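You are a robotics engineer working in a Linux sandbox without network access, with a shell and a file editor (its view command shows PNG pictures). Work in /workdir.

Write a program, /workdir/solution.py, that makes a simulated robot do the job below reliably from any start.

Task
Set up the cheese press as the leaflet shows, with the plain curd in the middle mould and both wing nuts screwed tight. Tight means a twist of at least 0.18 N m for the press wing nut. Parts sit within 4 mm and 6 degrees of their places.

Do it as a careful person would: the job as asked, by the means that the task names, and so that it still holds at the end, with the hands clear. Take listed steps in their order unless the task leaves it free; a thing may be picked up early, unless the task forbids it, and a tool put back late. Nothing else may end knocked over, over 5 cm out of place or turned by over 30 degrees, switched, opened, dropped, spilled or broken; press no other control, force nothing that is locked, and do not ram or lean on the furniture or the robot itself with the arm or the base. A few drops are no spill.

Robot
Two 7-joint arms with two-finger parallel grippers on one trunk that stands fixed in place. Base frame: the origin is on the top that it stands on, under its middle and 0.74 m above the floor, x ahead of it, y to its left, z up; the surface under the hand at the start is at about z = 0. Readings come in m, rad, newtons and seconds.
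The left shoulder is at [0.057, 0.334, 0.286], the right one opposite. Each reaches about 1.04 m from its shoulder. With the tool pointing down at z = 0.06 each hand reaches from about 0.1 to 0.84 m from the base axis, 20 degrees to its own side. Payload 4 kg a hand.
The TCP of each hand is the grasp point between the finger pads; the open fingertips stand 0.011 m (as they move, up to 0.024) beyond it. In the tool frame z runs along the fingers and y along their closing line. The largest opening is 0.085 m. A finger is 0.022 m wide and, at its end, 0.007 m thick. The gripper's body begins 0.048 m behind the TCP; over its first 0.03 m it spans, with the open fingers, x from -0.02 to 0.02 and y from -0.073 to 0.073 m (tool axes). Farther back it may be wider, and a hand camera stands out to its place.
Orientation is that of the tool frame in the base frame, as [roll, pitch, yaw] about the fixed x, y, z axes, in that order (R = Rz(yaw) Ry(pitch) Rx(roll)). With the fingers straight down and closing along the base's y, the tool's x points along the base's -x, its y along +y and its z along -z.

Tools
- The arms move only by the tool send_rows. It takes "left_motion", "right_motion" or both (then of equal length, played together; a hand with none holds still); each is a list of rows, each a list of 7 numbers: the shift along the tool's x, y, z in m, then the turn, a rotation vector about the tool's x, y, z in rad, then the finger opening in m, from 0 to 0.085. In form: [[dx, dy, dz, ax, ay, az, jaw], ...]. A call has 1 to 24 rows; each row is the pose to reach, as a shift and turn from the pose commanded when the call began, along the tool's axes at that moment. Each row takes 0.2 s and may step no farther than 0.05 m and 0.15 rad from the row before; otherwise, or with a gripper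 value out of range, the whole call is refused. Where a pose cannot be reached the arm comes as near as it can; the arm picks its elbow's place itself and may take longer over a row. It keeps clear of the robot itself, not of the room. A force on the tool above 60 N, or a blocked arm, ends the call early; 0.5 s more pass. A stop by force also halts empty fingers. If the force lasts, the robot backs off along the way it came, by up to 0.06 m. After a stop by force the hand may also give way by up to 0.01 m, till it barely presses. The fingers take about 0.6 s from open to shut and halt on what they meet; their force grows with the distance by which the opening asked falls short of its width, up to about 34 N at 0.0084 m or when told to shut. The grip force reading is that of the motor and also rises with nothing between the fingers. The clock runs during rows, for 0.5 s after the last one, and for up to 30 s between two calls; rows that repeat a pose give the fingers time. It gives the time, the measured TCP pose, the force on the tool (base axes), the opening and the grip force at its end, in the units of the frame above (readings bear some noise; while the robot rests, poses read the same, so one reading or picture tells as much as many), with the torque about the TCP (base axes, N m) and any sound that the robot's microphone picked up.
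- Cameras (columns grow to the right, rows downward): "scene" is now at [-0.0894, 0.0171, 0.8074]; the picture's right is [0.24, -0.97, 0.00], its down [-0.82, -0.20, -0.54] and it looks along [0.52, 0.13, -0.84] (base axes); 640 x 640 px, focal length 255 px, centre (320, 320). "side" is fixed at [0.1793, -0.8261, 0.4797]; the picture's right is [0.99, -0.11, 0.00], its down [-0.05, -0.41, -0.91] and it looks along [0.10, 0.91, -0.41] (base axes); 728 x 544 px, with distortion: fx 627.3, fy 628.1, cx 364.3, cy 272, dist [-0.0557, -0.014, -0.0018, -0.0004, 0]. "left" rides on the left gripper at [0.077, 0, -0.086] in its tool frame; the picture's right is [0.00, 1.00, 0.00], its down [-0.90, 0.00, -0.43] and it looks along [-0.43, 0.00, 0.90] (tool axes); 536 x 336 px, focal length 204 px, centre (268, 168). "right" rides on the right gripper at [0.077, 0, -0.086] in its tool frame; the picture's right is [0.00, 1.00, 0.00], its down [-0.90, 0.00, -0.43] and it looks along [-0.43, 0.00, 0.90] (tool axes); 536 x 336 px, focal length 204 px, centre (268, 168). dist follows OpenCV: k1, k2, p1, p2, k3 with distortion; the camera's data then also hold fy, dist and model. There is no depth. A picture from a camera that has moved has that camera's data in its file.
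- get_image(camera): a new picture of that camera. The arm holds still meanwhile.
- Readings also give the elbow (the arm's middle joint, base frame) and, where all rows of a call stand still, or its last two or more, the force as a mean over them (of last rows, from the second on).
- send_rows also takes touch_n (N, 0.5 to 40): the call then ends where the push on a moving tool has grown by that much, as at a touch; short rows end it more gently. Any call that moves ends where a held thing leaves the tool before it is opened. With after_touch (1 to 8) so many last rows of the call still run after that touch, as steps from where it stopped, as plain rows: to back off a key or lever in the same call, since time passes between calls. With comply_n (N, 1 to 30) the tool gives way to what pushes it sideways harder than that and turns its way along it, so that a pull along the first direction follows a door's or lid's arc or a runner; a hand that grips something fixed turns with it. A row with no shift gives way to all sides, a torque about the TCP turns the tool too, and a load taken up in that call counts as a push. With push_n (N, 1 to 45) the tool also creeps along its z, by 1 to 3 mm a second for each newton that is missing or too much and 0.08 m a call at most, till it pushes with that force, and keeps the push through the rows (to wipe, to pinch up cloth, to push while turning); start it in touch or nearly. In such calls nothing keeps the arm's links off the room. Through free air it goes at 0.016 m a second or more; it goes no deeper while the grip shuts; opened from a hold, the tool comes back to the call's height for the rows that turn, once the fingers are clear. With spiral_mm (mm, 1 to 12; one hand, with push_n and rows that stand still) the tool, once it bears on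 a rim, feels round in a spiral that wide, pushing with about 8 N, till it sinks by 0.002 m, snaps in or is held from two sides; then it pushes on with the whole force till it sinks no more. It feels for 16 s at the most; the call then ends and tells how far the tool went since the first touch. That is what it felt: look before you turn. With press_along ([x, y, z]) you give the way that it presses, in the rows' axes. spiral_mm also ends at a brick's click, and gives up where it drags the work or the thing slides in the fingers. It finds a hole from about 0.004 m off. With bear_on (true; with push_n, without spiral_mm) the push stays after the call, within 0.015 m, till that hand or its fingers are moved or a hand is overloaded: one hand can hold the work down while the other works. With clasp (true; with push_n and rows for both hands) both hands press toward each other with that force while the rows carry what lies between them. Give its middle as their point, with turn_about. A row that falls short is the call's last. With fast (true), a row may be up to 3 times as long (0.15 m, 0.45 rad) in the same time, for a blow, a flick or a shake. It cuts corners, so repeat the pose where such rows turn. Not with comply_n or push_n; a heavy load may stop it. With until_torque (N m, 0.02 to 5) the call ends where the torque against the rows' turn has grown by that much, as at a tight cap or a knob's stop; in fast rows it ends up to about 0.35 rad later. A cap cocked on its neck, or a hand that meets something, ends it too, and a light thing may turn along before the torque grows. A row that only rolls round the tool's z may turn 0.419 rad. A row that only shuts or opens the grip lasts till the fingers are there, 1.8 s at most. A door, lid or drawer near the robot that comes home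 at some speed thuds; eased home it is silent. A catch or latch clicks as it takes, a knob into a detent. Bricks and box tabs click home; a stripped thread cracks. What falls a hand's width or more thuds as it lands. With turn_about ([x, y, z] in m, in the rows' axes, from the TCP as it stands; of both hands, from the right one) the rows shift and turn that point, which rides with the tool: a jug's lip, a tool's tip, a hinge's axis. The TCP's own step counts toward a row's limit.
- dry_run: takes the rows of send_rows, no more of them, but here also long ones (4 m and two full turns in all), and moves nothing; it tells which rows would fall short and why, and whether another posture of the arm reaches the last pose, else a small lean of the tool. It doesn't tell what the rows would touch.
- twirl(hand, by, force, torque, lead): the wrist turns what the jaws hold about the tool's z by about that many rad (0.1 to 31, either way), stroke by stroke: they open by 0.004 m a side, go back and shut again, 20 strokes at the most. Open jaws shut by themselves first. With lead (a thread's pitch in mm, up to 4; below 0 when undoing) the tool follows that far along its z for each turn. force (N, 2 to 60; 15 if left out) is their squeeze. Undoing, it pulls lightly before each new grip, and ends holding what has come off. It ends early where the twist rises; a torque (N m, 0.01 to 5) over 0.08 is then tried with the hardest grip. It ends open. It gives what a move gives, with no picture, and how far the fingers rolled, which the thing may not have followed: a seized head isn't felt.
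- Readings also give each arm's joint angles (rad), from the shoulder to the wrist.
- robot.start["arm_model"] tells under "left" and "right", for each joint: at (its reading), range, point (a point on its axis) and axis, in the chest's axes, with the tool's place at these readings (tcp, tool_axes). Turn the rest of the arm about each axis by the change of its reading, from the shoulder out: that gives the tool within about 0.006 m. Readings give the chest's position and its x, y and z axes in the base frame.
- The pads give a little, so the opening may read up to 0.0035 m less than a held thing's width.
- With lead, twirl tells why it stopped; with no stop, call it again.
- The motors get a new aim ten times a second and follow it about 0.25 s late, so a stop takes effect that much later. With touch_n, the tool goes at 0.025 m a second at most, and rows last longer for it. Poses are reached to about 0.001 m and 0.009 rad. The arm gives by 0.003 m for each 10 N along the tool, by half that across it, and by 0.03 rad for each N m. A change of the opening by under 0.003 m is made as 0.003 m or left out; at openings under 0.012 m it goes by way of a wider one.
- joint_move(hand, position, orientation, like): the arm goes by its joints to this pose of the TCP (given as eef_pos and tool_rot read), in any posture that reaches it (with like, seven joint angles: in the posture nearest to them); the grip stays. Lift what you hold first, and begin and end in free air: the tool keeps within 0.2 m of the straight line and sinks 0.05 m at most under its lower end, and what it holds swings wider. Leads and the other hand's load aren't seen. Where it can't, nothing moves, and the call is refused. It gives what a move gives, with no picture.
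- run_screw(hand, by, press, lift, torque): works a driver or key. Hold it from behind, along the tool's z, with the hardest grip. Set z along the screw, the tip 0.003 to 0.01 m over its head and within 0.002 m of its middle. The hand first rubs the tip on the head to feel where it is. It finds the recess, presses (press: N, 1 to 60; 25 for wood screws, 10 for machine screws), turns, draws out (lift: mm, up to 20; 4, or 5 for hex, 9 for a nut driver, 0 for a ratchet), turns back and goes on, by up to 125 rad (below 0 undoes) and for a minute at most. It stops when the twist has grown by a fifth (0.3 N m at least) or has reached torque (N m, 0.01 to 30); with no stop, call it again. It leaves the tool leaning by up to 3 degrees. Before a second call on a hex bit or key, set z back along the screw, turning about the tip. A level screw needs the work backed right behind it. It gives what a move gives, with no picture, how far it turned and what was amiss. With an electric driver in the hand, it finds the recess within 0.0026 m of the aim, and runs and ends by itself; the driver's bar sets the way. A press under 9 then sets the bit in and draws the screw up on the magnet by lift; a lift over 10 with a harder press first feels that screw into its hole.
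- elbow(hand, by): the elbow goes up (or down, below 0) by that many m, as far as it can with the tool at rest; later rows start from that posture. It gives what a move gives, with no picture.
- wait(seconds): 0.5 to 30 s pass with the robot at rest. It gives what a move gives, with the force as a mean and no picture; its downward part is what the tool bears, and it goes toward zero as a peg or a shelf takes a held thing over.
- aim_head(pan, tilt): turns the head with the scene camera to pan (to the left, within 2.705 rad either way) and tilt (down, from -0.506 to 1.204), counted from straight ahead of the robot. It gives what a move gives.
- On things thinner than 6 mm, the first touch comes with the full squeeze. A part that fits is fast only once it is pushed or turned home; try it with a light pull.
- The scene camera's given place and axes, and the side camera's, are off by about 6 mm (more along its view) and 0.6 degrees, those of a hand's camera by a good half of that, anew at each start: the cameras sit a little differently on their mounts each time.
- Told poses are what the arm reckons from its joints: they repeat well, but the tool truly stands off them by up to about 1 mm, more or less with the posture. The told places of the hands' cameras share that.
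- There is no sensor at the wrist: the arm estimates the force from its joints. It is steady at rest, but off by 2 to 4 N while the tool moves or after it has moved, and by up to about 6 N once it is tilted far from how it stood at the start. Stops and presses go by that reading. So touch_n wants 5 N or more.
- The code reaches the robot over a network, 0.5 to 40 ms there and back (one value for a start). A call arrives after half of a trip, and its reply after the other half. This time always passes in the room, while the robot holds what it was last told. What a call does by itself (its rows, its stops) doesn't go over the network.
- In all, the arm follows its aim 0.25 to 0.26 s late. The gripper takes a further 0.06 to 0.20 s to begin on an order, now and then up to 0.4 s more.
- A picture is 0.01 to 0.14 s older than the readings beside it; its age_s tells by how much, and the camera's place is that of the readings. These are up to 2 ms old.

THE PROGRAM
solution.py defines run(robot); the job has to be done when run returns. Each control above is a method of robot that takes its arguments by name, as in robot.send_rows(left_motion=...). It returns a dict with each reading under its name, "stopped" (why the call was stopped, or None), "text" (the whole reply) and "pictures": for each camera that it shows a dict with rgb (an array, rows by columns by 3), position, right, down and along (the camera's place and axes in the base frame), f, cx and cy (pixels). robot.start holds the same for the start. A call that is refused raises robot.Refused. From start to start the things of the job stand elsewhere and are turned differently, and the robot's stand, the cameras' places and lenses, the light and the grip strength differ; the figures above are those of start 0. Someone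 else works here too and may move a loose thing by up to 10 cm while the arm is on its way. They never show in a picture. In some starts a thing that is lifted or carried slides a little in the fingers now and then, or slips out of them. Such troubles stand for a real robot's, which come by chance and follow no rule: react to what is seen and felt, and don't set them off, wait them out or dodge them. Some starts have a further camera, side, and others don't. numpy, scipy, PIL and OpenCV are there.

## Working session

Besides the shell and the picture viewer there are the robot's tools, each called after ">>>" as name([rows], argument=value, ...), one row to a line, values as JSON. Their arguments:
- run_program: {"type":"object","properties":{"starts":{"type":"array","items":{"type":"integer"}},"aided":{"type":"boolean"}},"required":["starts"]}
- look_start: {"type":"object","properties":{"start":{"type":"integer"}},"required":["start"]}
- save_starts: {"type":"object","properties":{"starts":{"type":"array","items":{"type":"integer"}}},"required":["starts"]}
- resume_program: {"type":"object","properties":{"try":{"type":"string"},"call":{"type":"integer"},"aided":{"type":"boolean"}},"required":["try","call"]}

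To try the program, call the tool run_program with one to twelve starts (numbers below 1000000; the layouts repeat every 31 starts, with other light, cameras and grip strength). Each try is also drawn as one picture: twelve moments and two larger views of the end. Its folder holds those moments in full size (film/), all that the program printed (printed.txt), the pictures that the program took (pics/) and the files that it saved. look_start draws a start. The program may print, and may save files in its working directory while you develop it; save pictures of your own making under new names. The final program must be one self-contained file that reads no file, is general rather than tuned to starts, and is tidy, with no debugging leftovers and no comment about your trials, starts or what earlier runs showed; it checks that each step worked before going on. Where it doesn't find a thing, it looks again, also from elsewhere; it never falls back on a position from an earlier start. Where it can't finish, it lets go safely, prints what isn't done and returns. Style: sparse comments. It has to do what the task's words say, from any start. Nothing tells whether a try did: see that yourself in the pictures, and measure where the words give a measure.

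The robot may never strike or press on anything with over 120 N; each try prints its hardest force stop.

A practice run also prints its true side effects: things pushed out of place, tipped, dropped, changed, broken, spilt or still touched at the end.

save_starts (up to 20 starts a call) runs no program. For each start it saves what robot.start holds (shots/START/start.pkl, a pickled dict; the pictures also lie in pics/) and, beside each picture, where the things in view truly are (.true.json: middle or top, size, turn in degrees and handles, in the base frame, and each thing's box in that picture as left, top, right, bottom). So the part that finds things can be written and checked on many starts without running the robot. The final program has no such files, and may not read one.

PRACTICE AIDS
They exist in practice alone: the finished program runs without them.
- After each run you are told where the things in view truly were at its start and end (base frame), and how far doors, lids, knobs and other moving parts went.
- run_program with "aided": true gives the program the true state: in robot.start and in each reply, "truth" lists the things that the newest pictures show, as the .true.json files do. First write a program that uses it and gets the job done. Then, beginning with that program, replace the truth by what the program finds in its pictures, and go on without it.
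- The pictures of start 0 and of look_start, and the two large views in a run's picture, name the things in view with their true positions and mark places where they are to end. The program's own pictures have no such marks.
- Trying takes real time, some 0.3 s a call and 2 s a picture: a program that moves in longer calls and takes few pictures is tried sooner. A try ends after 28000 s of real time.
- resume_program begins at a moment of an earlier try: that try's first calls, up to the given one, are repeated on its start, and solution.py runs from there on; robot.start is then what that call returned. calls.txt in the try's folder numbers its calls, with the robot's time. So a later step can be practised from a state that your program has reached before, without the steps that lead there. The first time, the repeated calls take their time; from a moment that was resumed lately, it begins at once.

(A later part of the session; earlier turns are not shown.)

```bash
cd /workdir; wc -l dev/p*.py dev/x_dev.py; cat dev/p1_geom.py dev/p15_grip.py
```

```text
   39 dev/p15_grip.py
  192 dev/p1_geom.py
  162 dev/p2_vision.py
   80 dev/p3_parts.py
  226 dev/p4_find.py
  170 dev/p5_arm.py
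  709 dev/p6_job.py
   64 dev/x_dev.py
 1642 total
"""Assembles the cheese press: pan, plate, moulds, curds, followers, bars, springs, washers and wing nuts."""
import contextlib
import copy
import functools
import itertools

import cv2
import numpy as np
from scipy.spatial.transform import Rotation

MM = 1e-3
DEG = np.pi / 180
X, Y, Z = np.eye(3)


class Trouble(Exception):
    """A step didn't work."""


class Slip(Trouble):
    """The part is no longer in the fingers."""


# ---------------------------------------------------------------- poses

def unit(v):
    return v / np.linalg.norm(v, axis=-1, keepdims=True)


def turn(vector):
    return cv2.Rodrigues(np.asarray(vector, float))[0]


def turn_of(R):
    return Rotation.from_matrix(R).as_rotvec()


def turn_onto(a, b):
    axis = np.cross(a, b)
    size = np.linalg.norm(axis)
    return turn(axis / size * np.arctan2(size, a @ b)) if size > 1e-9 else turn(X * np.pi * (a @ b < 0))


def wrap(angle, period=2 * np.pi):
    return (angle + period / 2) % period - period / 2


class Pose:
    def __init__(self, p=(0, 0, 0), R=np.eye(3)):
        self.p, self.R = np.array(p, float), np.array(R, float)

    def __call__(self, points):
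        return np.asarray(points) @ self.R.T + self.p

    def __mul__(self, other):
        return Pose(self(other.p), self.R @ other.R)

    def __add__(self, shift):
        return Pose(self.p + shift, self.R)

    @property
    def inv(self):
        return Pose(-self.p @ self.R, self.R.T)

    @property
    def yaw(self):
        return np.arctan2(self.R[1, 0], self.R[0, 0])

    @property
    def tilt(self):
        return np.arccos(np.clip(self.R[2, 2], -1, 1))

    def turned(self, vector, about=None):
        about = self.p if about is None else about
        R = turn(vector)
        return Pose(about + R @ (self.p - about), R @ self.R)


# ---------------------------------------------------------------- shapes (given in mm)

def segment(a, b, gap):
    n = max(2, int(np.linalg.norm(b - a) / gap))
    return a + (b - a) * ((np.arange(n) + 0.5) / n)[:, None], np.tile(unit(b - a), (n, 1))


class Cylinder:
    """Upright cylinder; weights are those of its lower rim, its sides and its upper rim."""

    def __init__(self, r, z0, z1, x=0, y=0, weights=(1, 1, 1)):
        self.r, self.z0, self.z1, self.axis = r * MM, z0 * MM, z1 * MM, np.array([x, y, 0]) * MM
        self.weights = weights
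        self.spokes = self.ring(24)
        self.normals = np.vstack([self.spokes, -Z, Z])
        self.offsets = np.r_[self.spokes @ self.axis + self.r * np.cos(np.pi / 24), -self.z0, self.z1]
        self.corners = np.vstack([self.axis + self.r * self.ring(12) + z * Z for z in (self.z0, self.z1)])

    @staticmethod
    def ring(n):
        a = np.arange(n) * 2 * np.pi / n
        return np.stack([np.cos(a), np.sin(a), 0 * a], 1)

    def edges(self, gap):
        ring = self.ring(max(20, int(2 * np.pi * self.r / gap)))
        return [(self.axis + self.r * ring + z * Z, np.cross(Z, ring), w)
                for z, w in ((self.z0, self.weights[0]), (self.z1, self.weights[2])) if w]

    def outline(self, eye, gap):
        d = (eye - self.axis)[:2]
        if not self.weights[1] or np.linalg.norm(d) < 1.5 * self.r:
            return []
        angles = np.arctan2(d[1], d[0]) + np.array([1, -1]) * np.arccos(self.r / np.linalg.norm(d))
        feet = [self.axis + self.r * np.array([np.cos(a), np.sin(a), 0]) for a in angles]
        return [(*segment(f + self.z0 * Z, f + self.z1 * Z, gap), self.weights[1]) for f in feet]


class Prism:
    """Convex polygon swept along a vector; weights are those of the first face, the sides and the last face."""

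    def __init__(self, polygon, sweep, weights=(1, 1, 1)):
        self.polygon, self.sweep, self.weights = np.array(polygon, float) * MM, np.array(sweep, float) * MM, weights
        self.corners = np.vstack([self.polygon, self.polygon + self.sweep])
        sides = unit(np.cross(np.roll(self.polygon, -1, 0) - self.polygon, self.sweep))
        sides *= np.sign(np.sum(sides * (self.polygon - self.polygon.mean(0)), 1))[:, None]
        self.normals = np.vstack([sides, unit(self.sweep), -unit(self.sweep)])
        self.offsets = (self.corners @ self.normals.T).max(0)

    def edges(self, gap):
        lines = []
        for a, b in zip(self.polygon, np.roll(self.polygon, -1, 0)):
            lines += zip((a, a, a + self.sweep), (b, a + self.sweep, b + self.sweep), self.weights)
        return [(*segment(a, b, gap), w) for a, b, w in lines if w]

    def outline(self, eye, gap):
        return []


def box(x0, x1, y0, y1, z0, z1, weights=(1, 1, 1)):
    return Prism([(x0, y0, z0), (x1, y0, z0), (x1, y1, z0), (x0, y1, z0)], (0, 0, z1 - z0), weights)


def slab(length, width, z0, z1, weights=(1, 1, 1)):
    return box(-length / 2, length / 2, -width / 2, width / 2, z0, z1, weights)


def depth_in(body, points):
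    return (body.offsets - points @ body.normals.T).min(-1)


def crossing(body, points, rays, grow):
    """Where rays from the points enter and leave a convex body."""
    room = body.offsets + grow - points @ body.normals.T
    rate = rays @ body.normals.T
    t = room / np.where(np.abs(rate) < 1e-9, 1e-9, rate)
    return np.where(rate <= -1e-9, t, 0).max(1).clip(0), np.where(rate > -1e-9, t, 1).min(1)


class Shape:
    """Convex solids less convex hollows, with sample points on their edges."""

    def __init__(self, solids, hollows=(), gap=2.0):
        self.solids, self.hollows, self.gap = solids, list(hollows), gap * MM
        self.corners = np.vstack([s.corners for s in solids])
        self.middle = (self.corners.min(0) + self.corners.max(0)) / 2
        self.size = np.ptp(self.corners, axis=0)
        self.fixed = [e for body in solids + self.hollows for e in body.edges(self.gap)]
        core = self.middle + self.size * np.random.default_rng(0).uniform(-0.5, 0.5, (4000, 3))
        self.core = core[self.holds(core)][:200]

    def hides(self, points, eye):
        rays, hidden = eye - points, np.zeros(len(points), bool)
        gaps = [crossing(h, points, rays, 0.25 * MM) for h in self.hollows]
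        for solid in self.solids:
            a, b = crossing(solid, points, rays, -0.15 * MM)
            hit = b > a
            for c, d in gaps:
                hit &= (a < c) | (b > d)
            hidden |= hit
        return hidden

    def edges(self, eye):
        """Points, tangents and weights of the edges that an eye in the shape's frame sees."""
        parts = self.fixed + [e for s in self.solids for e in s.outline(eye, self.gap)]
        points, tangents = (np.vstack([part[i] for part in parts]) for i in (0, 1))
        weights = np.concatenate([np.full(len(p), w, float) for p, _, w in parts])
        seen = ~self.hides(points, eye)
        return points[seen], tangents[seen], weights[seen]

    def holds(self, points, margin=0.0):
        inside = np.any([depth_in(s, points) > -margin for s in self.solids], 0)
        for hollow in self.hollows:
            inside &= depth_in(hollow, points) < margin
        return inside


# ---------------------------------------------------------------- the gripper (tool frame)

OPEN = 0.085
CAMERA = Pose((0.0767, 0, -0.086), turn(-0.44481 * Y) @ turn(90 * DEG * Z))


def tip(jaw):
    """How far the fingertips stand beyond the TCP."""
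    return np.sqrt(0.055 ** 2 - (jaw / 2 - 0.0062) ** 2) - 0.0305


def pad(jaw, side, grow=0.0):
    y, z = jaw / 2 / MM, tip(jaw) / MM
    return box(-11 - grow, 11 + grow, side * (y + 0.3 - grow), side * (y + 6.7 + grow), z - 37.5, z + grow)


def linkage(jaw):
    y, z = jaw / 2 / MM, tip(jaw) / MM
    bodies = [box(-19, 19, -22, 22, -70, -50)]
    for s in (1, -1):
        bodies += [Prism([(-8, s * a, b) for a, b in ((y + 6, z - 3), (y + 14, z - 15), (y + 18, z - 40), (y + 6, z - 40))], (16, 0, 0)),
                   Prism([(-20, s * a, b) for a, b in ((y + 1, z - 39), (y + 31, z - 39), (y / 3 + 59, -78), (6, -78))], (40, 0, 0))]
    return bodies


def gripper_outline(jaw):
    return [b.corners for b in linkage(jaw) + [pad(jaw, 1, 1), pad(jaw, -1, 1), box(-40, 40, -60, 60, -80, -70)]]


@functools.lru_cache(maxsize=40)
def gripper_points(jaw):
    """Points all over the hand and wrist, for keeping them clear of things."""
    bodies = linkage(jaw) + [pad(jaw, 1, 0.3), pad(jaw, -1, 0.3), box(62, 92, -14, 14, -104, -73), box(30, 75, -12, 12, -125, -88),
                             box(30, 72, -46, 46, -165, -128)]
    points = [part[0] for body in bodies for part in body.edges(5 * MM)] + [body.corners for body in bodies]
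    rings = [Cylinder.ring(28) * (0.04 if z > -0.09 else 0.05) + z * Z for z in np.arange(-0.075, -0.36, -0.012)]
    return np.vstack(points + rings)
```

```bash
cd /workdir; cat dev/p2_vision.py
```

```text
# ---------------------------------------------------------------- pictures

OPPONENT = np.array([[0.33, 0.34, 0.33], [1.3, -1.3, 0], [0, -1.3, 1.3]], np.float32)
BINS = 8


class View:
    """One picture of a hand's camera, with the pose of its tool."""

    def __init__(self, picture, tool, jaw, mount, white=(0, 0, 0)):
        self.picture, self.rgb, self.tool, self.jaw = picture, np.array(picture['rgb'], np.float32), tool, jaw
        self.f, self.centre = picture['f'], np.array([picture['cx'], picture['cy']])
        self.image, self.responses = cv2.GaussianBlur(self.rgb @ OPPONENT.T, (0, 0), 0.6), {}
        self.set_mount(mount)
        self.set_white(white)

    def set_white(self, white):
        """Tint: log red/green, log blue/green and log brightness, less those of white. Glitter: fine grey contrast."""
        logs, self.white = np.log(cv2.GaussianBlur(self.rgb, (0, 0), 0.7) + 2), np.array(white, np.float32)
        self.tint = np.stack([logs[..., 0] - logs[..., 1], logs[..., 2] - logs[..., 1], logs.mean(2)], 2) - self.white
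        light, grey = self.tint[..., 2], np.exp(-np.sum((self.tint[..., :2] - STEEL[:2]) ** 2, 2) / 0.06)
        self.glitter = (np.abs(light - cv2.GaussianBlur(light, (0, 0), 2.5)).clip(0, 0.5) * 3 * grey).astype(np.float32)

    def set_mount(self, mount):
        self.pose = self.tool * mount
        self.free = np.zeros(self.rgb.shape[:2], np.uint8)
        self.free[3:-3, 3:-3] = 1
        for points in gripper_outline(self.jaw):
            hull = cv2.convexHull(self.pixels(mount.inv(points)).round().astype(np.int32))
            cv2.fillConvexPoly(self.free, hull, 0)

    def in_hand(self):
        """The same picture, placed in the tool's frame."""
        view = copy.copy(self)
        view.pose, view.tool = self.tool.inv * self.pose, Pose()
        return view

    def pixels(self, local):
        return (local[..., :2] / np.maximum(local[..., 2:], 5 * MM) * self.f + self.centre).clip(-4000, 4000)

    def project(self, points):
        return self.pixels(self.pose.inv(points))

    def cells(self, uv):
        height, width = self.free.shape
        return np.rint(uv[..., 1]).astype(int).clip(0, height - 1), np.rint(uv[..., 0]).astype(int).clip(0, width - 1)

    def sees(self, points):
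        return self.free[self.cells(self.project(points))] > 0

    def response(self, spread):
        """How strong an edge each pixel has for each direction of the normal."""
        if spread not in self.responses:
            gx, gy = (cv2.Sobel(self.image, cv2.CV_32F, *d, scale=0.125) for d in ((1, 0), (0, 1)))
            a, b = (cv2.GaussianBlur(m.sum(2), (0, 0), 0.6) for m in (gx * gx - gy * gy, 2 * gx * gy))
            size = np.hypot(a, b) + 1e-6
            strength, maps = size / (size + 12), []
            for angle in np.arange(BINS) * 2 * np.pi / BINS:
                m = strength * ((a * np.float32(np.cos(angle)) + b * np.float32(np.sin(angle))) / size).clip(0) ** 2
                if spread:
                    m = cv2.GaussianBlur(cv2.dilate(m, np.ones((2 * spread + 1,) * 2)), (0, 0), 0.7 * spread)
                maps.append((255 * m).astype(np.uint8))
            self.responses[spread] = np.stack(maps)
        return self.responses[spread]

    def edges(self, shape, pose, screens=(), masked=True):
        """Points (shape frame), pixels, normals and weights of the edges in sight; pose is in the camera's frame."""
        points, tangents, weights = shape.edges(pose.inv.p)
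        local = pose(points)
        uv = self.pixels(local)
        seen = (self.free[self.cells(uv)] > 0) if masked else np.all((uv > 3) & (uv < 2 * self.centre - 4), 1)
        for other, where in screens:
            seen &= ~other.hides((where.inv * self.pose)(local), where.inv(self.pose.p))
        along = self.pixels(pose(points + tangents * shape.gap)) - uv
        length = np.linalg.norm(along, axis=1) + 1e-9
        normals = np.stack([-along[:, 1], along[:, 0]], 1) / length[:, None]
        return points[seen], uv[seen], normals[seen], (weights * length.clip(0, 3) / 3)[seen]

    def nearest_edge(self, uv, normals, reach):
        """Offset along each normal to the most telling edge within reach, and how far it can be trusted."""
        steps = np.arange(-reach - 1, reach + 1.01, 0.25)
        grid = (uv[:, None] + steps[:, None] * normals[:, None]).astype(np.float32)
        profile = cv2.remap(self.image, grid[..., 0], grid[..., 1], cv2.INTER_CUBIC, borderMode=cv2.BORDER_REPLICATE)
        slope, steps = np.linalg.norm(profile[:, 4:] - profile[:, :-4], axis=2), steps[3:-3]
        a, b, c = slope[:, :-2], slope[:, 1:-1], slope[:, 2:]
        merit = ((b >= a) & (b > c)) * b ** 0.7 * np.exp(-(steps / reach) ** 2)
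        best = np.arange(len(uv)), merit.argmax(1)
        a, b, c = a[best], b[best], c[best]
        offset = steps[best[1]] + 0.125 * (a - c) / np.minimum(a - 2 * b + c, -1e-6)
        found = merit[best] > 0
        return np.where(found, offset, 0), found * b * b / (b * b + 40)


def solve(sights, sigma, reaches):
    """Finds the parameters x ~ N(0, sigma) for which the edges of sights(x) lie on those in the pictures."""
    sigma = np.array(sigma, float)
    x = np.zeros(len(sigma))
    for reach in reaches:
        nudged = [sights(x + 1e-5 * e) for e in np.eye(len(x))]
        rows = [np.zeros((0, len(x) + 2))]
        for k, (view, shape, pose, screens, masked) in enumerate(sights(x)):
            points, uv, normals, weights = view.edges(shape, pose, screens, masked)
            if len(points):
                offset, trust = view.nearest_edge(uv, normals, reach)
                slopes = [np.sum((view.pixels(s[k][2](points)) - uv) * normals, 1) / 1e-5 for s in nudged]
                rows.append(np.column_stack(slopes + [offset, weights * trust]))
        rows = np.vstack(rows)
        J, offset, step = rows[:, :-2], rows[:, -2], np.zeros(len(x))
        for scale in (0.6, 0.4, 0.3):
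            w = 3 * rows[:, -1] / (1 + ((offset - J @ step) / (scale * reach)) ** 2)
            step = np.linalg.solve(J.T @ (J * w[:, None]) + np.diag(sigma ** -2), J.T @ (w * offset) - x / sigma ** 2)
        x += step
    return x


def nudge(pose, x, about, axes=np.eye(3)):
    return pose.turned(axes @ x[3:6], pose(about)) + axes @ x[:3]


def fit(shape, pose, views, shift, twist, reaches=(3, 2, 1.5, 1.25), screens=(), axes=np.eye(3), about=None):
    """Refines a pose; shift (mm) and twist (degrees) say how far it may be off along and about the axes."""
    about = shape.middle if about is None else about

    def sights(x):
        moved = nudge(pose, x, about, axes)
        return [(v, shape, v.pose.inv * moved, screens, True) for v in views]
    sigma = np.r_[np.broadcast_to(shift, 3) * MM, np.broadcast_to(twist, 3) * DEG]
    return nudge(pose, solve(sights, sigma, reaches), about, axes)


def scores(shape, pose, views, shifts, spread, screens=(), masked=True, most=90):
    """The share of the shape's edges that the pictures bear out, for each shift of the pose."""
    total, weight = np.zeros(len(shifts)), 0.0
    for view in views:
        local = view.pose.inv * pose
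        points, _, normals, weights = view.edges(shape, local, screens, masked)
        every = len(points) // most + 1
        bins = np.rint(np.arctan2(normals[::every, 1], normals[::every, 0]) * BINS / np.pi).astype(int) % BINS
        cells = view.cells(view.pixels(local(points[::every]) + (shifts @ view.pose.R)[:, None]))
        total += view.response(spread)[(bins,) + cells] @ weights[::every] * every / 255
        weight += weights[::every].sum() * every
    return total / (weight + 3)


def support(shape, pose, views, screens=()):
    return scores(shape, pose, views, np.zeros((1, 3)), 0, screens, most=400)[0]


def lattice(reach, step, axes=(X, Y)):
    ticks = np.arange(-reach, reach + 1e-9, step) * MM
    return np.array(list(itertools.product(ticks, repeat=len(axes)))) @ np.array(axes)


def search(shape, poses, views, shifts, spread=1, screens=(), masked=True):
    """Each pose at its best shift, with its score, the best first."""
    found = []
    for pose in poses:
        s = scores(shape, pose, views, shifts, spread, screens, masked)
        found.append((s.max(), pose + shifts[s.argmax()]))
    return sorted(found, key=lambda f: -f[0])
```

```bash
cd /workdir; cat dev/p3_parts.py
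```

```text
# ---------------------------------------------------------------- the parts

ROD_X, ROD_TOP, THREAD_END, FOOT_TOP, BOSS_X = 128, 160.5, 134.5, 24, 66
BOARD_TOP = 0.008


def rod_holes(r, height):
    return [Cylinder(r, -1, height, s * ROD_X, weights=(0, 0, 2)) for s in (1, -1)]


def rod_end(side):
    return [Cylinder(4, ROD_TOP - 22, ROD_TOP - 0.7, side * ROD_X, weights=(0, 1, 1)),
            Cylinder(3.4, ROD_TOP - 0.7, ROD_TOP, side * ROD_X, weights=(0, 0, 2))]


def bar(width, height):
    return Shape([slab(290, width, 0, height, (0.3, 0.3, 1))], rod_holes(5.15, height))


def ring(outer, inner, height, weights, gap):
    return Shape([Cylinder(outer, 0, height, weights=weights)], [Cylinder(inner, -1, height, weights=(0, 0, 1))], gap)


def wing(side):
    outline = (6.5, 1), (17.2, 6.2), (18.6, 14.6), (16.1, 17.7), (11.6, 16.7), (6.5, 9.7)
    return Prism([(side * x, -1.75, z) for x, z in outline], (0, 3.5, 0), (1, 0.5, 1))


class Kind:
    """A sort of part; falls are the tilts and spins (degrees) in which it can lie when it doesn't stand."""

    def __init__(self, name, count, shape, tint, falls=()):
        self.name, self.count, self.shape, self.tint, self.falls = name, count, shape, np.array(tint), falls
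        self.height, self.long = shape.size[2], shape.size[0] > 0.1
        self.round = abs(shape.size[0] - shape.size[1]) < MM
        self.two_way = falls == ON_SIDE or name.endswith('bar')


STEEL = (0.18, 0.16, 0.3)
ON_SIDE = [(90, 0)]
CURD = Shape([Cylinder(21, 2.5, 24.4, weights=(0.5, 1, 1)), Cylinder(2, 0, 26, weights=(0, 0, 0))])
FOOT = Kind('foot', 1, Shape([slab(298.6, 98.6, 0, FOOT_TOP - 0.7, (0.3, 0.3, 1))]
                             + [Cylinder(4, FOOT_TOP, ROD_TOP, s * ROD_X, weights=(0.5, 0.3, 1)) for s in (1, -1)]),
            (0.21, 0.10, 0.1))
PAN = Kind('whey pan', 1, Shape([slab(210, 62, 0, 11, (0.3, 0.3, 1))]
                                + [box(s * 105, s * 143, -15, 15, 0, 8, (0.3, 0.3, 1)) for s in (1, -1)],
                                [slab(205, 57, 4, 11, (0.2, 0, 0.3))] + rod_holes(5, 8)), STEEL)
PLATE = Kind('draining plate', 1, Shape([slab(200, 52.5, 0, 12, (0.3, 0.3, 1))]
                                        + [Cylinder(21.5, 12, 16, s * BOSS_X, weights=(0.5, 0, 0.5)) for s in (1, 0, -1)]),
             (-0.24, 0.52, 0.06))
MOULD = Kind('mould', 3, ring(26, 22.75, 43.1, (0.5, 1, 1), 2), (0.18, 0.09, 0.54), ON_SIDE)
CHILLI = Kind('chilli curd', 1, CURD, (0.51, -0.29, 0.28), ON_SIDE)
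PLAIN = Kind('plain curd', 1, CURD, (0.26, -0.06, 0.4), ON_SIDE)
HERB = Kind('herb curd', 1, CURD, (0.12, -0.20, 0.38), ON_SIDE)
FOLLOWER = Kind('follower', 3, Shape([Cylinder(21.85, 0, 11.2, weights=(0.5, 1, 1)), Cylinder(9.75, 11.2, 31.3, weights=(0.3, 1, 1))]),
                (0.46, -0.31, 0.19), [(120, 0), (180, 0)])
WOOD_BAR = Kind('wooden bar', 1, bar(30, 14), (0.44, -0.26, 0.31))
RED_BAR = Kind('red bar', 1, bar(24, 8), (1.0, 0.14, 0.0))
SPRING = Kind('spring', 2, ring(8.05, 5.2, 24, (0.5, 1, 1), 1), STEEL, ON_SIDE)
WASHER = Kind('washer', 2, ring(12, 4.45, 2.6, (0.3, 0.3, 1), 1), (0.45, -0.69, -0.09), ON_SIDE)
NUT = Kind('wing nut', 2, Shape([Cylinder(7.2, 0, 10.7, weights=(0.5, 0.5, 1)), wing(1), wing(-1)],
                                [Cylinder(4.1, -1, 10.7, weights=(0, 0, 1))], 1), STEEL, [(90, 17), (90, -17), (128, 0)])
KINDS = [FOOT, PAN, PLATE, WOOD_BAR, RED_BAR, MOULD, CHILLI, PLAIN, HERB, FOLLOWER, WASHER, SPRING, NUT]

CURDS, SMALL_STEEL = (CHILLI, PLAIN, HERB), (SPRING, NUT)

# The width between the pads, then the ways to hold it, best first: the lean of the tool (degrees), the height of the
# fingertips over the part's underside and their distance from its middle toward the camera (mm).
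HOLDS = {PAN: (62, [(25, 1.2, 15), (15, 1.2, 24)]),
         PLATE: (52.5, [(0, 6, 0), (15, 4.5, 0), (-15, 4.5, 0)]),
         MOULD: (52, [(15, 20, 0), (0, 22, 0), (-20, 20, 0), (30, 20, 0)]),
         FOLLOWER: (20, [(15, 15, 0), (0, 16, 0), (-20, 15, 0), (30, 15, 0)]),
         SPRING: (16.5, [(20, 7, 0), (0, 10.5, 0), (-20, 7, 0), (35, 6, 0)]),
         WASHER: (24, [(0, -1.5, 0), (15, -4, 0), (-15, -4, 0), (0, 0.6, 0)]),
         NUT: (15, [(0, 1.5, 0)])}
HOLDS.update({curd: (42, [(0, 13, 0), (15, 11, 0), (-15, 11, 0), (30, 9, 0)]) for curd in CURDS})
HOLDS.update({kind: (width, [(lean, z, aside) for z in (low, 1.2) for lean, aside in ((15, 24), (30, 8), (0, 36))])
              for kind, width, low in ((WOOD_BAR, 30, -3), (RED_BAR, 24, -5))})
```

```bash
cd /workdir; cat dev/p4_find.py
```

```text
# ---------------------------------------------------------------- finding the parts

CELL, CORNER, CELLS = 0.002, np.array([-0.08, -0.72]), (720, 350)


class Thing:
    def __init__(self, kind, pose, score=0.0):
        self.kind, self.shape, self.pose, self.score = kind, kind.shape, pose, score
        self.inspected, self.misses = False, 0

    @property
    def middle(self):
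        return self.pose(self.shape.middle)

    def distance(self, points):
        local = self.pose.inv(points)
        local = local[np.all(np.abs(local - self.shape.middle) < self.shape.size / 2 + 0.03, 1)]
        return min(-depth_in(s, local).max() for s in self.shape.solids) if len(local) else 0.03

    def overlaps(self, other):
        return any(np.mean(a.shape.holds((a.pose.inv * b.pose)(b.shape.core), 2 * MM)) > 0.25 or
                   np.linalg.norm((a.middle - b.middle)[:2]) < 0.4 * min(a.shape.size[:2])
                   for a, b in ((self, other), (other, self)))


def board_white(views):
    """The tint of the green board, by which a camera's colour cast is taken out."""
    tints = np.vstack([(v.tint + v.white)[v.free > 0][::7] for v in views])
    white = np.array([-0.17, -0.15, 0])
    for reach in (0.14, 0.1, 0.07, 0.05):
        white = np.median(tints[np.linalg.norm(tints[:, :2] - white[:2], axis=1) < reach], 0)
    return white


def likeness(tints, tint):
    spread = 0.06 + 0.13 * np.linalg.norm(tint[:2])
    return np.exp(-0.5 * np.sum(((tints - tint) / (spread, spread, 0.7)) ** 2, -1)).astype(np.float32)


def chart(views, images, z):
    """The images laid on the level z and blended, each counting most right under its camera."""
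    xs, ys = (CORNER[i] + CELL * np.arange(CELLS[1 - i], dtype=np.float32) for i in (0, 1))
    total, weight = 0, 1e-7
    for view, image in zip(views, images):
        lens = np.array([[view.f, 0, view.centre[0]], [0, view.f, view.centre[1]], [0, 0, 1]])
        H = lens @ view.pose.R.T @ np.stack([CELL * Y, CELL * X, np.r_[CORNER, z] - view.pose.p], 1)
        laid, free = (cv2.warpPerspective(m.astype(np.float32), H, CELLS, flags=cv2.INTER_LINEAR | cv2.WARP_INVERSE_MAP)
                      for m in (image, view.free))
        x, y, height = view.pose.p - z * Z
        w = (free > 0.99) * (1 + ((xs[:, None] - x) ** 2 + (ys - y) ** 2) / height ** 2) ** -4 / height ** 2
        total, weight = total + w * laid, weight + w
    return (total / (weight + 0.02)).astype(np.float32)


def footprint(shape, yaw):
    """A filter that likes the shape's colour under it and not round it."""
    half = int(np.hypot(*shape.size[:2]) / 2 / CELL) + 6
    ticks = np.arange(-half, half + 1) * CELL
    points = np.stack(np.broadcast_arrays(ticks[:, None], ticks, 0), -1) @ turn(yaw * Z)
    under = np.any([shape.holds(points + z * Z) for z in (1 * MM, 3 * MM)], 0).astype(np.uint8)
    near, far = (cv2.dilate(under, np.ones((n, n))) for n in (5, 11))
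    return (under / under.sum() - 0.7 * (far - near) / (far - near).sum()).astype(np.float32)


def cells_of(points):
    return ((points[..., 1::-1] - CORNER[::-1]) / CELL).round().astype(np.int32)


def lookup(plan, points):
    j, i = cells_of(points).clip(0, np.array(CELLS) - 1).T
    return plan[i, j]


class Room:
    """What stays as it is: the table, the board, the leaflet behind it, the cloth and the robot's own stands."""

    def __init__(self, views):
        green = chart(views, [likeness(v.tint, np.zeros(3)) for v in views], BOARD_TOP) > 0.3
        green = cv2.morphologyEx(green.astype(np.uint8), cv2.MORPH_OPEN, np.ones((5, 5)))
        _, labels, stats, _ = cv2.connectedComponentsWithStats(green)
        large = np.flatnonzero(stats[1:, cv2.CC_STAT_AREA] > 1500) + 1
        if not len(large):
            raise Trouble('the board is not in sight')
        outline = cv2.boxPoints(cv2.minAreaRect(cv2.findNonZero(np.isin(labels, large).astype(np.uint8))))
        outline = np.c_[outline[:, ::-1] * CELL + CORNER, np.zeros(4)]
        self.board, self.back = Prism(outline / MM, Z * BOARD_TOP / MM), np.sort(outline[:, 0])[2:].mean()
        middle = outline[:, 1].mean() / MM
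        self.leaflet = Prism([(self.back / MM + x, middle - 230, z) for x, z in ((8, 0), (200, 0), (200, 280), (140, 280))], Y * 460)
        self.stands = [Cylinder(50, 0, 300), Cylinder(48, 0, 300, 60, 330), Cylinder(48, 0, 300, 60, -330)]
        red = chart(views, [v.tint[..., 0] - v.tint[..., 2].clip(-9, 0) * 0.1 + v.tint[..., 1].clip(-9, 0) > 0.6 for v in views], 0.02) > 0.5
        cloth = cv2.morphologyEx(red.astype(np.uint8), cv2.MORPH_CLOSE, np.ones((5, 5)))
        cloth = cv2.morphologyEx(cloth, cv2.MORPH_OPEN, cv2.getStructuringElement(cv2.MORPH_ELLIPSE, (25, 25)))
        self.off_cloth = (cv2.distanceTransform(1 - cloth, cv2.DIST_L2, 3).clip(0, 99) - cv2.distanceTransform(cloth, cv2.DIST_L2, 3)) * CELL
        bare = cv2.fillConvexPoly(np.ones_like(cloth), cells_of(outline), 0)
        self.open = ((self.off_cloth > 0.008) & (cv2.distanceTransform(bare, cv2.DIST_L2, 3) * CELL < 0.21)).astype(np.uint8)
        (j0, i0), (j1, _) = cells_of(np.array([[self.back / MM - 4, middle + y] for y in (-240, 240)]) * MM)
        self.open[i0:, j0:j1] = 0
        self.spots = [np.array([self.back - x, middle * MM + y, BOARD_TOP]) for x in (0.065, 0.11, 0.155) for y in np.arange(-7, 8) * 0.05]
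        for stand in self.stands:
            cv2.circle(self.open, cells_of(stand.axis).tolist(), int((stand.r + 0.008) / CELL), 0, -1)

    def level(self, points):
        return BOARD_TOP * (depth_in(self.board, points * (1, 1, 0) + Z * BOARD_TOP / 2) > 0)

    def distance(self, points):
        cloth = np.maximum(lookup(self.off_cloth, points) + 0.4 * (points[:, 2] - 0.03).clip(0), points[:, 2] - 0.11)
        low = points[points[:, 2] < BOARD_TOP - MM, :2]
        beside = (low @ self.board.normals[:4, :2].T - self.board.offsets[:4]).max(1).min(initial=1)
        return min(cloth.min(), beside, *(-depth_in(body, points).max() for body in [self.leaflet] + self.stands))


def seeds(kind, views, others, room):
    """Places and yaws where the pictures' colours hint at a part of this kind."""
    small_steel = kind in SMALL_STEEL
    images = [v.glitter if small_steel else likeness(v.tint, kind.tint) for v in views]
    hints = chart(views, images, BOARD_TOP + min(kind.height * (0.5 if small_steel else 1), 0.043 if kind.round else 0.024))
    for other in others:
        corners = other.pose(other.shape.corners)
        hull = cv2.convexHull(cells_of(corners))
        cv2.polylines(cv2.fillConvexPoly(hints, hull, 0), [hull], True, 0, 5)
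    hints *= room.open
    yaws = np.arange(0, 180, 4) * DEG if kind.long else [0.0]
    maps = np.stack([cv2.filter2D(hints, -1, footprint(WASHER.shape if small_steel else kind.shape, a)) for a in yaws])
    best, found = cv2.GaussianBlur(maps.max(0), (0, 0), 1), []
    while len(found) < (8 if small_steel else kind.count + 2 + 2 * kind.round) and best.max() > 0.015:
        i, j = np.unravel_index(best.argmax(), best.shape)
        found.append((np.r_[CORNER + CELL * np.array([i, j]), 0], yaws[maps[:, i, j].argmax()]))
        cv2.circle(best, (int(j), int(i)), int(0.5 * max(kind.shape.size[0], 0.035) / CELL), 0, -1)
    return found


def standing(kind, yaw):
    if kind.long:
        return [turn((yaw + a * DEG) * Z) for a in (-3, -1.5, 0, 1.5, 3)]
    return [turn((yaw + a * DEG) * Z) for a in range(0, 1 if kind.round else 180, 15)]


def leaning(kind, yaw):
    if kind.long:
        return [turn(yaw * Z) @ turn(a * DEG * axis) for axis, size in ((X, 20), (Y, 3)) for a in (size, -size)]
    return [turn(18 * DEG * axis) @ R for axis in Cylinder.ring(6 if kind.round else 4) for R in standing(kind, yaw)]


def lying(kind, yaw):
    return [turn(a * DEG * Z) @ turn(tilt * DEG * X) @ turn(spin * DEG * Z) for tilt, spin in kind.falls
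            for a in range(0, 1 if tilt == 180 else 180 if kind.two_way else 360, 20)]


def judge(kind, pose, views, screens=()):
    """How well edges and colours agree with a part at this pose."""
    tints, glitter = [], []
    for view in views:
        points = pose(kind.shape.core)
        for other, where in screens:
            points = points[~other.hides(where.inv(points), where.inv(view.pose.p))]
        cells = view.cells(view.project(points[view.sees(points)]))
        tints, glitter = tints + list(view.tint[cells]), glitter + list(view.glitter[cells])
    if len(tints) < 25:
        return 0.0
    colour = likeness(np.array(tints), kind.tint).mean() + 0.1 * (kind is WASHER)
    if kind in SMALL_STEEL:
        colour = (colour + 0.3) * min(1, np.mean(glitter) / 0.38) ** 3
    return support(kind.shape, pose, views, screens) * colour ** 0.5


def lookalikes(kind):
    return SMALL_STEEL if kind in SMALL_STEEL else (kind,)


def nearest(views, spot):
    return sorted((v for v in views if v.sees(spot)), key=lambda v: np.linalg.norm(v.pose.p - spot))[:4]


def locate(kinds, place, yaw, views, reach=9, screens=(), bottom=0.0):
    """The kind and the pose, standing, leaning or lying near this place, that explain most in the pictures."""
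    spot = np.r_[place[:2], max(0.02, place[2])]
    views, found = nearest(views, spot), [(0, Thing(kinds[0], Pose(spot)))]
    if not views:
        return found[0][1]
    step = np.linalg.norm(views[0].pose.p - spot) / views[0].f * 1.6 / MM
    heights = np.array([0, 4, 8, 13, 18]) * MM + (bottom - 0.008) * (bottom > 0.024)
    shifts = np.vstack([lattice(reach, step) + z * Z for z in heights])
    for kind, (turns, bonus, twist) in itertools.product(kinds, ((standing, 1.1, 0.3), (leaning, 1, 6), (lying, 1, 6))):
        shape = kind.shape
        poses = [Pose(np.r_[(place - R @ shape.middle)[:2], -(shape.corners @ R.T)[:, 2].min()], R) for R in turns(kind, yaw)]
        for _, pose in search(shape, poses, views, shifts, 1, screens)[:2]:
            pose = fit(shape, pose, views, 3, (twist, twist, 6), (2, 1.5, 1.25), screens)
            thing = Thing(kind, pose, bonus * judge(kind, pose, views, screens))
            found.append((thing.score * sum(v.edges(shape, v.pose.inv * pose, screens)[3].sum() for v in views) ** 0.6, thing))
    return max(found, key=lambda f: f[0])[1]


def detect(wanted, views, others, room):
    """Looks for the wanted kinds (one entry a piece) clear of the other things; the large ones come first."""
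    wanted, found = list(wanted), []
    for group in ([FOOT], [PAN, PLATE, WOOD_BAR, RED_BAR], [MOULD, *CURDS, FOLLOWER, WASHER], [SPRING]):
        hopes = [locate(lookalikes(kind), place, yaw, views) for kind in group if kind in wanted
                 for place, yaw in seeds(kind, views, others + found, room)]
        for thing in sorted(hopes, key=lambda t: -t.score):
            sure = thing.score > (0.25 if thing.kind in (*SMALL_STEEL, WASHER) else 0.36) and lookup(room.open, thing.middle)
            if sure and thing.kind in wanted and not any(thing.overlaps(t) for t in others + found):
                wanted.remove(thing.kind)
                found.append(thing)
    return found


def calibrate(views, foot):
    """A hand camera's mount, from the finger pads and the foot in its pictures."""
    pads = [Shape([pad(views[0].jaw, side)], gap=1) for side in (1, -1)]
    rough = [View(v.picture, Pose(), v.jaw, CAMERA) for v in views]
    shifts = lattice(10, 1, (X, Y, Z))
    mount = CAMERA + -shifts[sum(scores(p, Pose(), rough, shifts, 1, masked=False) for p in pads).argmax()]
    for view in views:
        view.set_mount(mount)
    foot = locate([FOOT], foot.p, foot.yaw, views, 15).pose
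    foot = Pose(foot.p, turn(foot.yaw * Z))

    def sights(x):
        eye = nudge(mount.inv, x, np.zeros(3))
        moved = nudge(foot, np.r_[x[6:9], 0, 0, x[9]], np.zeros(3))
        return ([(v, p, eye, (), False) for v in views for p in pads]
                + [(v, FOOT.shape, eye * v.tool.inv * moved + x[10 + 3 * k:13 + 3 * k], (), True) for k, v in enumerate(views)])
    sigma = [2 * MM] * 3 + [0.6 * DEG] * 3 + [4 * MM] * 3 + [DEG] + [0.08 * MM] * 3 * len(views)
    return nudge(mount.inv, solve(sights, sigma, (3, 2.5, 2, 1.5, 1.25)), np.zeros(3)).inv
```

```bash
cd /workdir; cat dev/p5_arm.py; cat dev/x_dev.py
```

```text
# ---------------------------------------------------------------- the arms

SHOULDER, UPPER_ARM, FOREARM, WRIST = np.array([0.06, 0.33, 0.2858]), 0.4208, 0.3143, 0.3095
LIMITS = np.array([3.054, 2.2, 3.054, 2.53, 3.054, 2.04, 3.054])


def down(yaw, lean=0.0):
    """Fingers down. At yaw 0 the camera is on the robot's side; a lean brings it over the fingertips."""
    return turn(yaw * Z) @ turn(lean * Y) @ np.diag([-1.0, 1, -1])


def between(a, b, shares, laps=0):
    """Poses on the straight way from a to b, with whole extra laps about the upright."""
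    q = Rotation.from_matrix(b.R @ a.R.T).as_quat()
    twist = wrap(2 * np.arctan2(q[2], q[3])) + 2 * np.pi * laps
    swing = turn_of(turn(-twist * Z) @ b.R @ a.R.T)
    return [Pose(a.p + t * (b.p - a.p), turn(t * twist * Z) @ turn(t * swing) @ a.R) for t in shares]


class Arm:
    def __init__(self, robot, name):
        self.robot, self.name, self.side = robot, name, 1 if name == 'left' else -1
        self.shoulder = SHOULDER * (1, self.side, 1)
        self.home = Pose((0.33, 0.56 * self.side, 0.34), down(80 * DEG * self.side))
        self.mount, self.white, self.jaw, self.aim = CAMERA, np.zeros(3), OPEN, Pose()
        self.held = self.grip = self.taken_at = None
        self.read(robot.start)

    def read(self, reply):
        def value(key):
            return np.array(reply[f'{self.name}_{key}'], float)
        self.tool = Pose(value('eef_pos'), Rotation.from_euler('xyz', value('tool_rot')).as_matrix())
        self.force, self.torque, self.joints = value('force'), value('ft_torque'), value('joint angles')
        self.width, self.squeeze, self.elbow = float(value('grip_width')), float(value('finger_force')), value('elbow')
        # The arm rests within half a step of what it was told, so the aim is kept unless the reading rules it out.
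        off, twist = self.aim.p - self.tool.p, turn_of(self.aim.R @ self.tool.R.T)
        known = np.linalg.norm(off) < 2.5 * MM and np.linalg.norm(twist) < DEG
        self.aim = self.tool.turned(known * twist.clip(-0.3 * DEG, 0.3 * DEG)) + known * off.clip(-0.55 * MM, 0.55 * MM)
        return reply.get('stopped')

    def posture(self, tool, swivel=0.3):
        """Joint angles for a tool pose, with the elbow up and a little outward."""
        v = tool(-WRIST * Z) - self.shoulder
        span, u = np.linalg.norm(v).clip(0.15, UPPER_ARM + FOREARM - 1e-4), unit(v)
        up = turn(-self.side * swivel * u) @ unit(Z - u[2] * u)
        along = (UPPER_ARM ** 2 - FOREARM ** 2 + span ** 2) / (2 * span * UPPER_ARM)
        upper, hinge = along * u + np.sqrt(1 - along ** 2) * up, np.cross(up, u)
        frame = np.stack([np.cross(hinge, upper), hinge, upper], 1)
        bend = np.arccos((span ** 2 - UPPER_ARM ** 2 - FOREARM ** 2) / (2 * UPPER_ARM * FOREARM))
        wrist = (frame @ turn(bend * Y)).T @ tool.R @ np.diag([-1.0, -1, 1])
        first, last = (Rotation.from_matrix(m).as_euler('ZYZ') for m in (frame, wrist))
        return np.r_[first, bend, last] * (-self.side, 1, self.side, 1, self.side, 1, self.side)

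    def ease(self, tool):
        """The least angle that a joint has left before its stop or before the arm is straight."""
        q = self.posture(tool)
        return min((LIMITS - np.abs(q) - (0, 0, 0, -0.1, 0, 0, 0.4)).min(), q[3] - 0.35, q[5] - 0.1)

    def laps(self, a, b, roll):
        """The way round from a to b that keeps the last joint, now at roll, within its range."""
        def worst(laps):
            q = np.unwrap([self.posture(p)[6] for p in between(a, b, np.linspace(0, 1, 9), laps)])
            return abs(q[-1] + 2 * np.pi * np.round((roll - q[0]) / (2 * np.pi)))
        return min((0, 1, -1), key=worst)

    def way(self, a, b, step, turn_step, laps=0, gentle=False):
        fine = between(a, b, (0, 0.1), laps)
        size = max(np.linalg.norm(b.p - a.p) / step, 10 * np.linalg.norm(turn_of(fine[1].R @ fine[0].R.T)) / turn_step)
        if not gentle or size < 1:
            count = max(1, int(np.ceil(size)))
            return between(a, b, np.arange(1, count + 1) / count, laps)
        steps = np.r_[0.3, 0.65, np.ones(max(0, int(np.ceil(size - 1.9)))), 0.65, 0.3]
        return between(a, b, np.cumsum(steps) / steps.sum(), laps)

    def rows(self, poses, start, jaw):
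        return {f'{self.name}_motion': [[*(start.inv * p).p.tolist(), *turn_of(start.R.T @ p.R).tolist(), float(jaw)] for p in poses]}

    def send(self, poses, jaw=None, **options):
        """Returns whether a touch or a twist that was asked for ended the call."""
        self.jaw = self.jaw if jaw is None else float(np.clip(jaw, 0, OPEN))
        try:
            reply = self.robot.send_rows(**self.rows(poses, self.aim, self.jaw), **options)
        except self.robot.Refused as refusal:
            raise Trouble(refusal)
        self.aim = poses[-1]
        stopped = self.read(reply)
        if stopped and 'asked' not in stopped: note('   stop', stopped[:150], self.force, self.torque)  #D
        if stopped and not (options and 'asked' in stopped):
            raise (Slip if 'left the tool' in stopped else Trouble)(stopped)
        if not stopped and (np.linalg.norm(self.tool.p - poses[-1].p) > 0.012 or np.linalg.norm(self.tool.R - poses[-1].R) > 0.1):
            note('   short', (self.tool.p - poses[-1].p) / MM, turn_of(self.tool.R @ poses[-1].R.T) / DEG, poses[-1].p, self.joints)  #D
            raise Trouble(f'the {self.name} hand fell short')
        return bool(stopped)

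    def follow(self, poses, jaw=None, **options):
        return any(self.send(poses[k:k + 22], jaw, **options) for k in range(0, len(poses), 22))

    def go(self, target, jaw=None, step=0.045, laps=0):
        self.follow(self.way(self.aim, target, step, 0.14, laps, True), jaw)

    def rise(self, height):
        self.go(self.aim + Z * height)

    def roll(self, angle, step, about=None, **options):
        """Turns clockwise, seen from above."""
        angles = np.linspace(0, angle, int(np.ceil(abs(angle) / step)) + 1)[1:]
        return self.follow([self.aim * Pose(R=turn(a * Z)) if about is None else self.aim.turned(-a * Z, about) for a in angles], **options)

    def settle(self, target, points, within):
        """Comes at the target anew from above until the points (tool frame) stand right, seen from above."""
        self.go(target)
        for k in range(14):
            if np.linalg.norm((self.tool(points) - target(points))[:, :2], axis=1).max() < within * (1 + k / 10):
                break
            away = turn(k * 2.4 * Z) @ (2.5 * MM, 0, 2 * MM)
            self.send([target.turned(10 * away * (1, 1, (-1) ** k)) + away, target])
        note('   settle', k, (self.tool(points) - target(points)).ravel() / MM)  #D

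    def feel(self, target, speed=0.02, force=7):
        """Moves until it touches something; returns whether it did."""
        return self.follow(self.way(self.aim, target, speed * 0.2, 0.03), touch_n=force)

    def wriggle(self, start, depth, radius, force=12):
        """Goes down from the start in small circles, so that an edge can't stay caught on a step."""
        self.follow([start + radius * (k < 20) * turn(k * np.pi / 3 * Z)[:, 0] + -depth * k / 20 * Z for k in range(21)], touch_n=force)

    def set_jaw(self, jaw):
        self.send([self.aim], jaw)

    def grasp(self, jaw):
        try:
            self.set_jaw(jaw)
        except Slip:
            self.set_jaw(jaw)

    def reaches(self, target):
        reply = self.robot.dry_run(**self.rows(self.way(self.aim, target, 0.02, 0.2)[:24], self.aim, self.jaw))
        if reply.get(f'{self.name} hand would fall short'): note('  dry', reply['text'][:200])  #D
        return not reply.get(f'{self.name} hand would fall short')

    @property
    def wound_up(self):
        wrist = unit(self.tool(-WRIST * Z) - self.shoulder)
        outward = self.side * unit(np.cross(Z, wrist)) @ (self.elbow - self.shoulder)
        return self.joints[1] < 0 or self.joints[5] < 0 or outward < -0.08 or abs(self.joints[0]) > 2.2

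    def unwind(self, tool):
        """Goes by its joints to the usual posture; only high above the work."""
        try:
            self.read(self.robot.joint_move(hand=self.name, position=tool.p.tolist(), like=self.posture(tool).tolist(),
                                            orientation=Rotation.from_matrix(tool.R).as_euler('xyz').tolist()))
        except self.robot.Refused:
            self.go(tool, laps=self.laps(self.tool, tool, self.joints[6]))

    def twist(self):
        """The mean reading of the torque that resists a clockwise turn."""
        readings = []
        for _ in range(3):
            self.read(self.robot.wait(seconds=0.5))
            readings.append(self.torque[2])
        note('     twist', np.array(readings))  #D
        return np.mean(readings)

    def look(self):
        self.read(self.robot.wait(seconds=0.5))
        picture = self.robot.get_image(camera=self.name)['pictures'][self.name]
        picture['n'] = count_picture()  #D
        return View(picture, self.tool, min(self.width, OPEN), self.mount, self.white)


import pickle, time, traceback, gzip
RESUME = None
np.set_printoptions(precision=2, suppress=True, linewidth=250)
_D = dict(n=0, snaps=[], log=None, calls=0, t=0)
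def note(*a):
    if _D['log'] is None: _D['log'] = open('log.txt', 'w')
    print('%4d' % _D['calls'], *a, file=_D['log'], flush=True)
def count_picture():
    _D['n'] += 1
    return _D['n'] - 1
def _shape(s):
    for k in KINDS:
        if k.shape is s: return k.name
    return [(type(b).__name__, b.__dict__) for b in s.solids]
def snap(name, views, items):
    for v in views:
        _D['snaps'].append(dict(name=name, call=_D['calls'], n=v.picture['n'], tool=(v.tool.p, v.tool.R), cam=(v.pose.p, v.pose.R), jaw=v.jaw, white=v.white,
                                items=[(_shape(s), p.p, p.R) for s, p in items]))
def checkpoint(job, goal=None):
    th = lambda t: (t.kind.name, t.pose.p, t.pose.R, t.score)
    pp = lambda p: None if p is None else (p.p, p.R)
    room = {k: v for k, v in job.room.__dict__.items() if k in ('back', 'off_cloth', 'open', 'spots')}
    room['off_cloth'] = room['off_cloth'].astype(np.float16)
    bodies = dict(board=job.room.board.__dict__, leaflet=job.room.leaflet.__dict__, stands=[b.__dict__ for b in job.room.stands])
    d = dict(loose=[th(t) for t in job.loose], fitted=[th(t) for t in job.fitted], room=room, bodies=bodies, goal=pp(goal), turners=[a.name for a in job.turners],
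             arms=[(pp(a.mount), a.white, a.jaw, job.loose.index(a.held) if a.held else None, pp(a.grip)) for a in job.arms])
    gzip.open('state%d.pkl' % _D['calls'], 'wb').write(pickle.dumps(d))
def _mk(cls, dd):
    b = object.__new__(cls); b.__dict__.update(dd); return b
def restore(job, path=None):
    path = path or RESUME
    if not path: return False
    d = pickle.loads(gzip.open('/workdir/runs/' + path).read()); by = {k.name: k for k in KINDS}
    th = lambda t: Thing(by[t[0]], Pose(t[1], t[2]), t[3])
    job.loose, job.fitted = [th(t) for t in d['loose']], [th(t) for t in d['fitted']]
    job.foot = job.fitted[0]; job.room = _mk(Room, d['room']); job.room.off_cloth = job.room.off_cloth.astype(np.float32)
    job.room.board, job.room.leaflet = _mk(Prism, d['bodies']['board']), _mk(Prism, d['bodies']['leaflet'])
    job.room.stands = [_mk(Cylinder, b) for b in d['bodies']['stands']]
    for a, (m, w, jaw, held, grip) in zip(job.arms, d['arms']):
        a.mount, a.white, a.jaw, a.held, a.grip = Pose(*m), w, jaw, None if held is None else job.loose[held], grip and Pose(*grip)
    job.room.__dict__.setdefault('spots', [np.array([job.room.back - x, job.foot.pose.p[1] + y, BOARD_TOP]) for x in (0.065, 0.11, 0.155) for y in np.arange(-7, 8) * 0.05]); job.turners = [job.arms[n == 'right'] for n in d.get('turners', [])]
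    job.goal = d['goal'] and Pose(*d['goal'])
    _D['calls'] = int(path.split('state')[1].split('.')[0])
    return True
class _Spy:
    def __init__(s, r): s.r = r; s.start = r.start; s.Refused = r.Refused
    def __getattr__(s, k):
        def f(**kw):
            r = getattr(s.r, k)(**kw); _D['calls'] += 1
            _D['t'] = r.get('time_s', _D['t'])
            if r.get('sound') or r.get('sounds') or ' heard' in r.get('text', ''): note('   SOUND', r.get('sound') or r.get('sounds') or r['text'][r['text'].find('heard') - 30:][:140])
            return r
        return f
_run = run
def run(robot):
    try:
        _run(_Spy(robot))
    except SystemExit: pass
    except Exception:
        note(traceback.format_exc()); print(traceback.format_exc()[-300:])
    finally:
        note('end t', _D['t']); pickle.dump(_D['snaps'], open('snaps.pkl', 'wb'))
```

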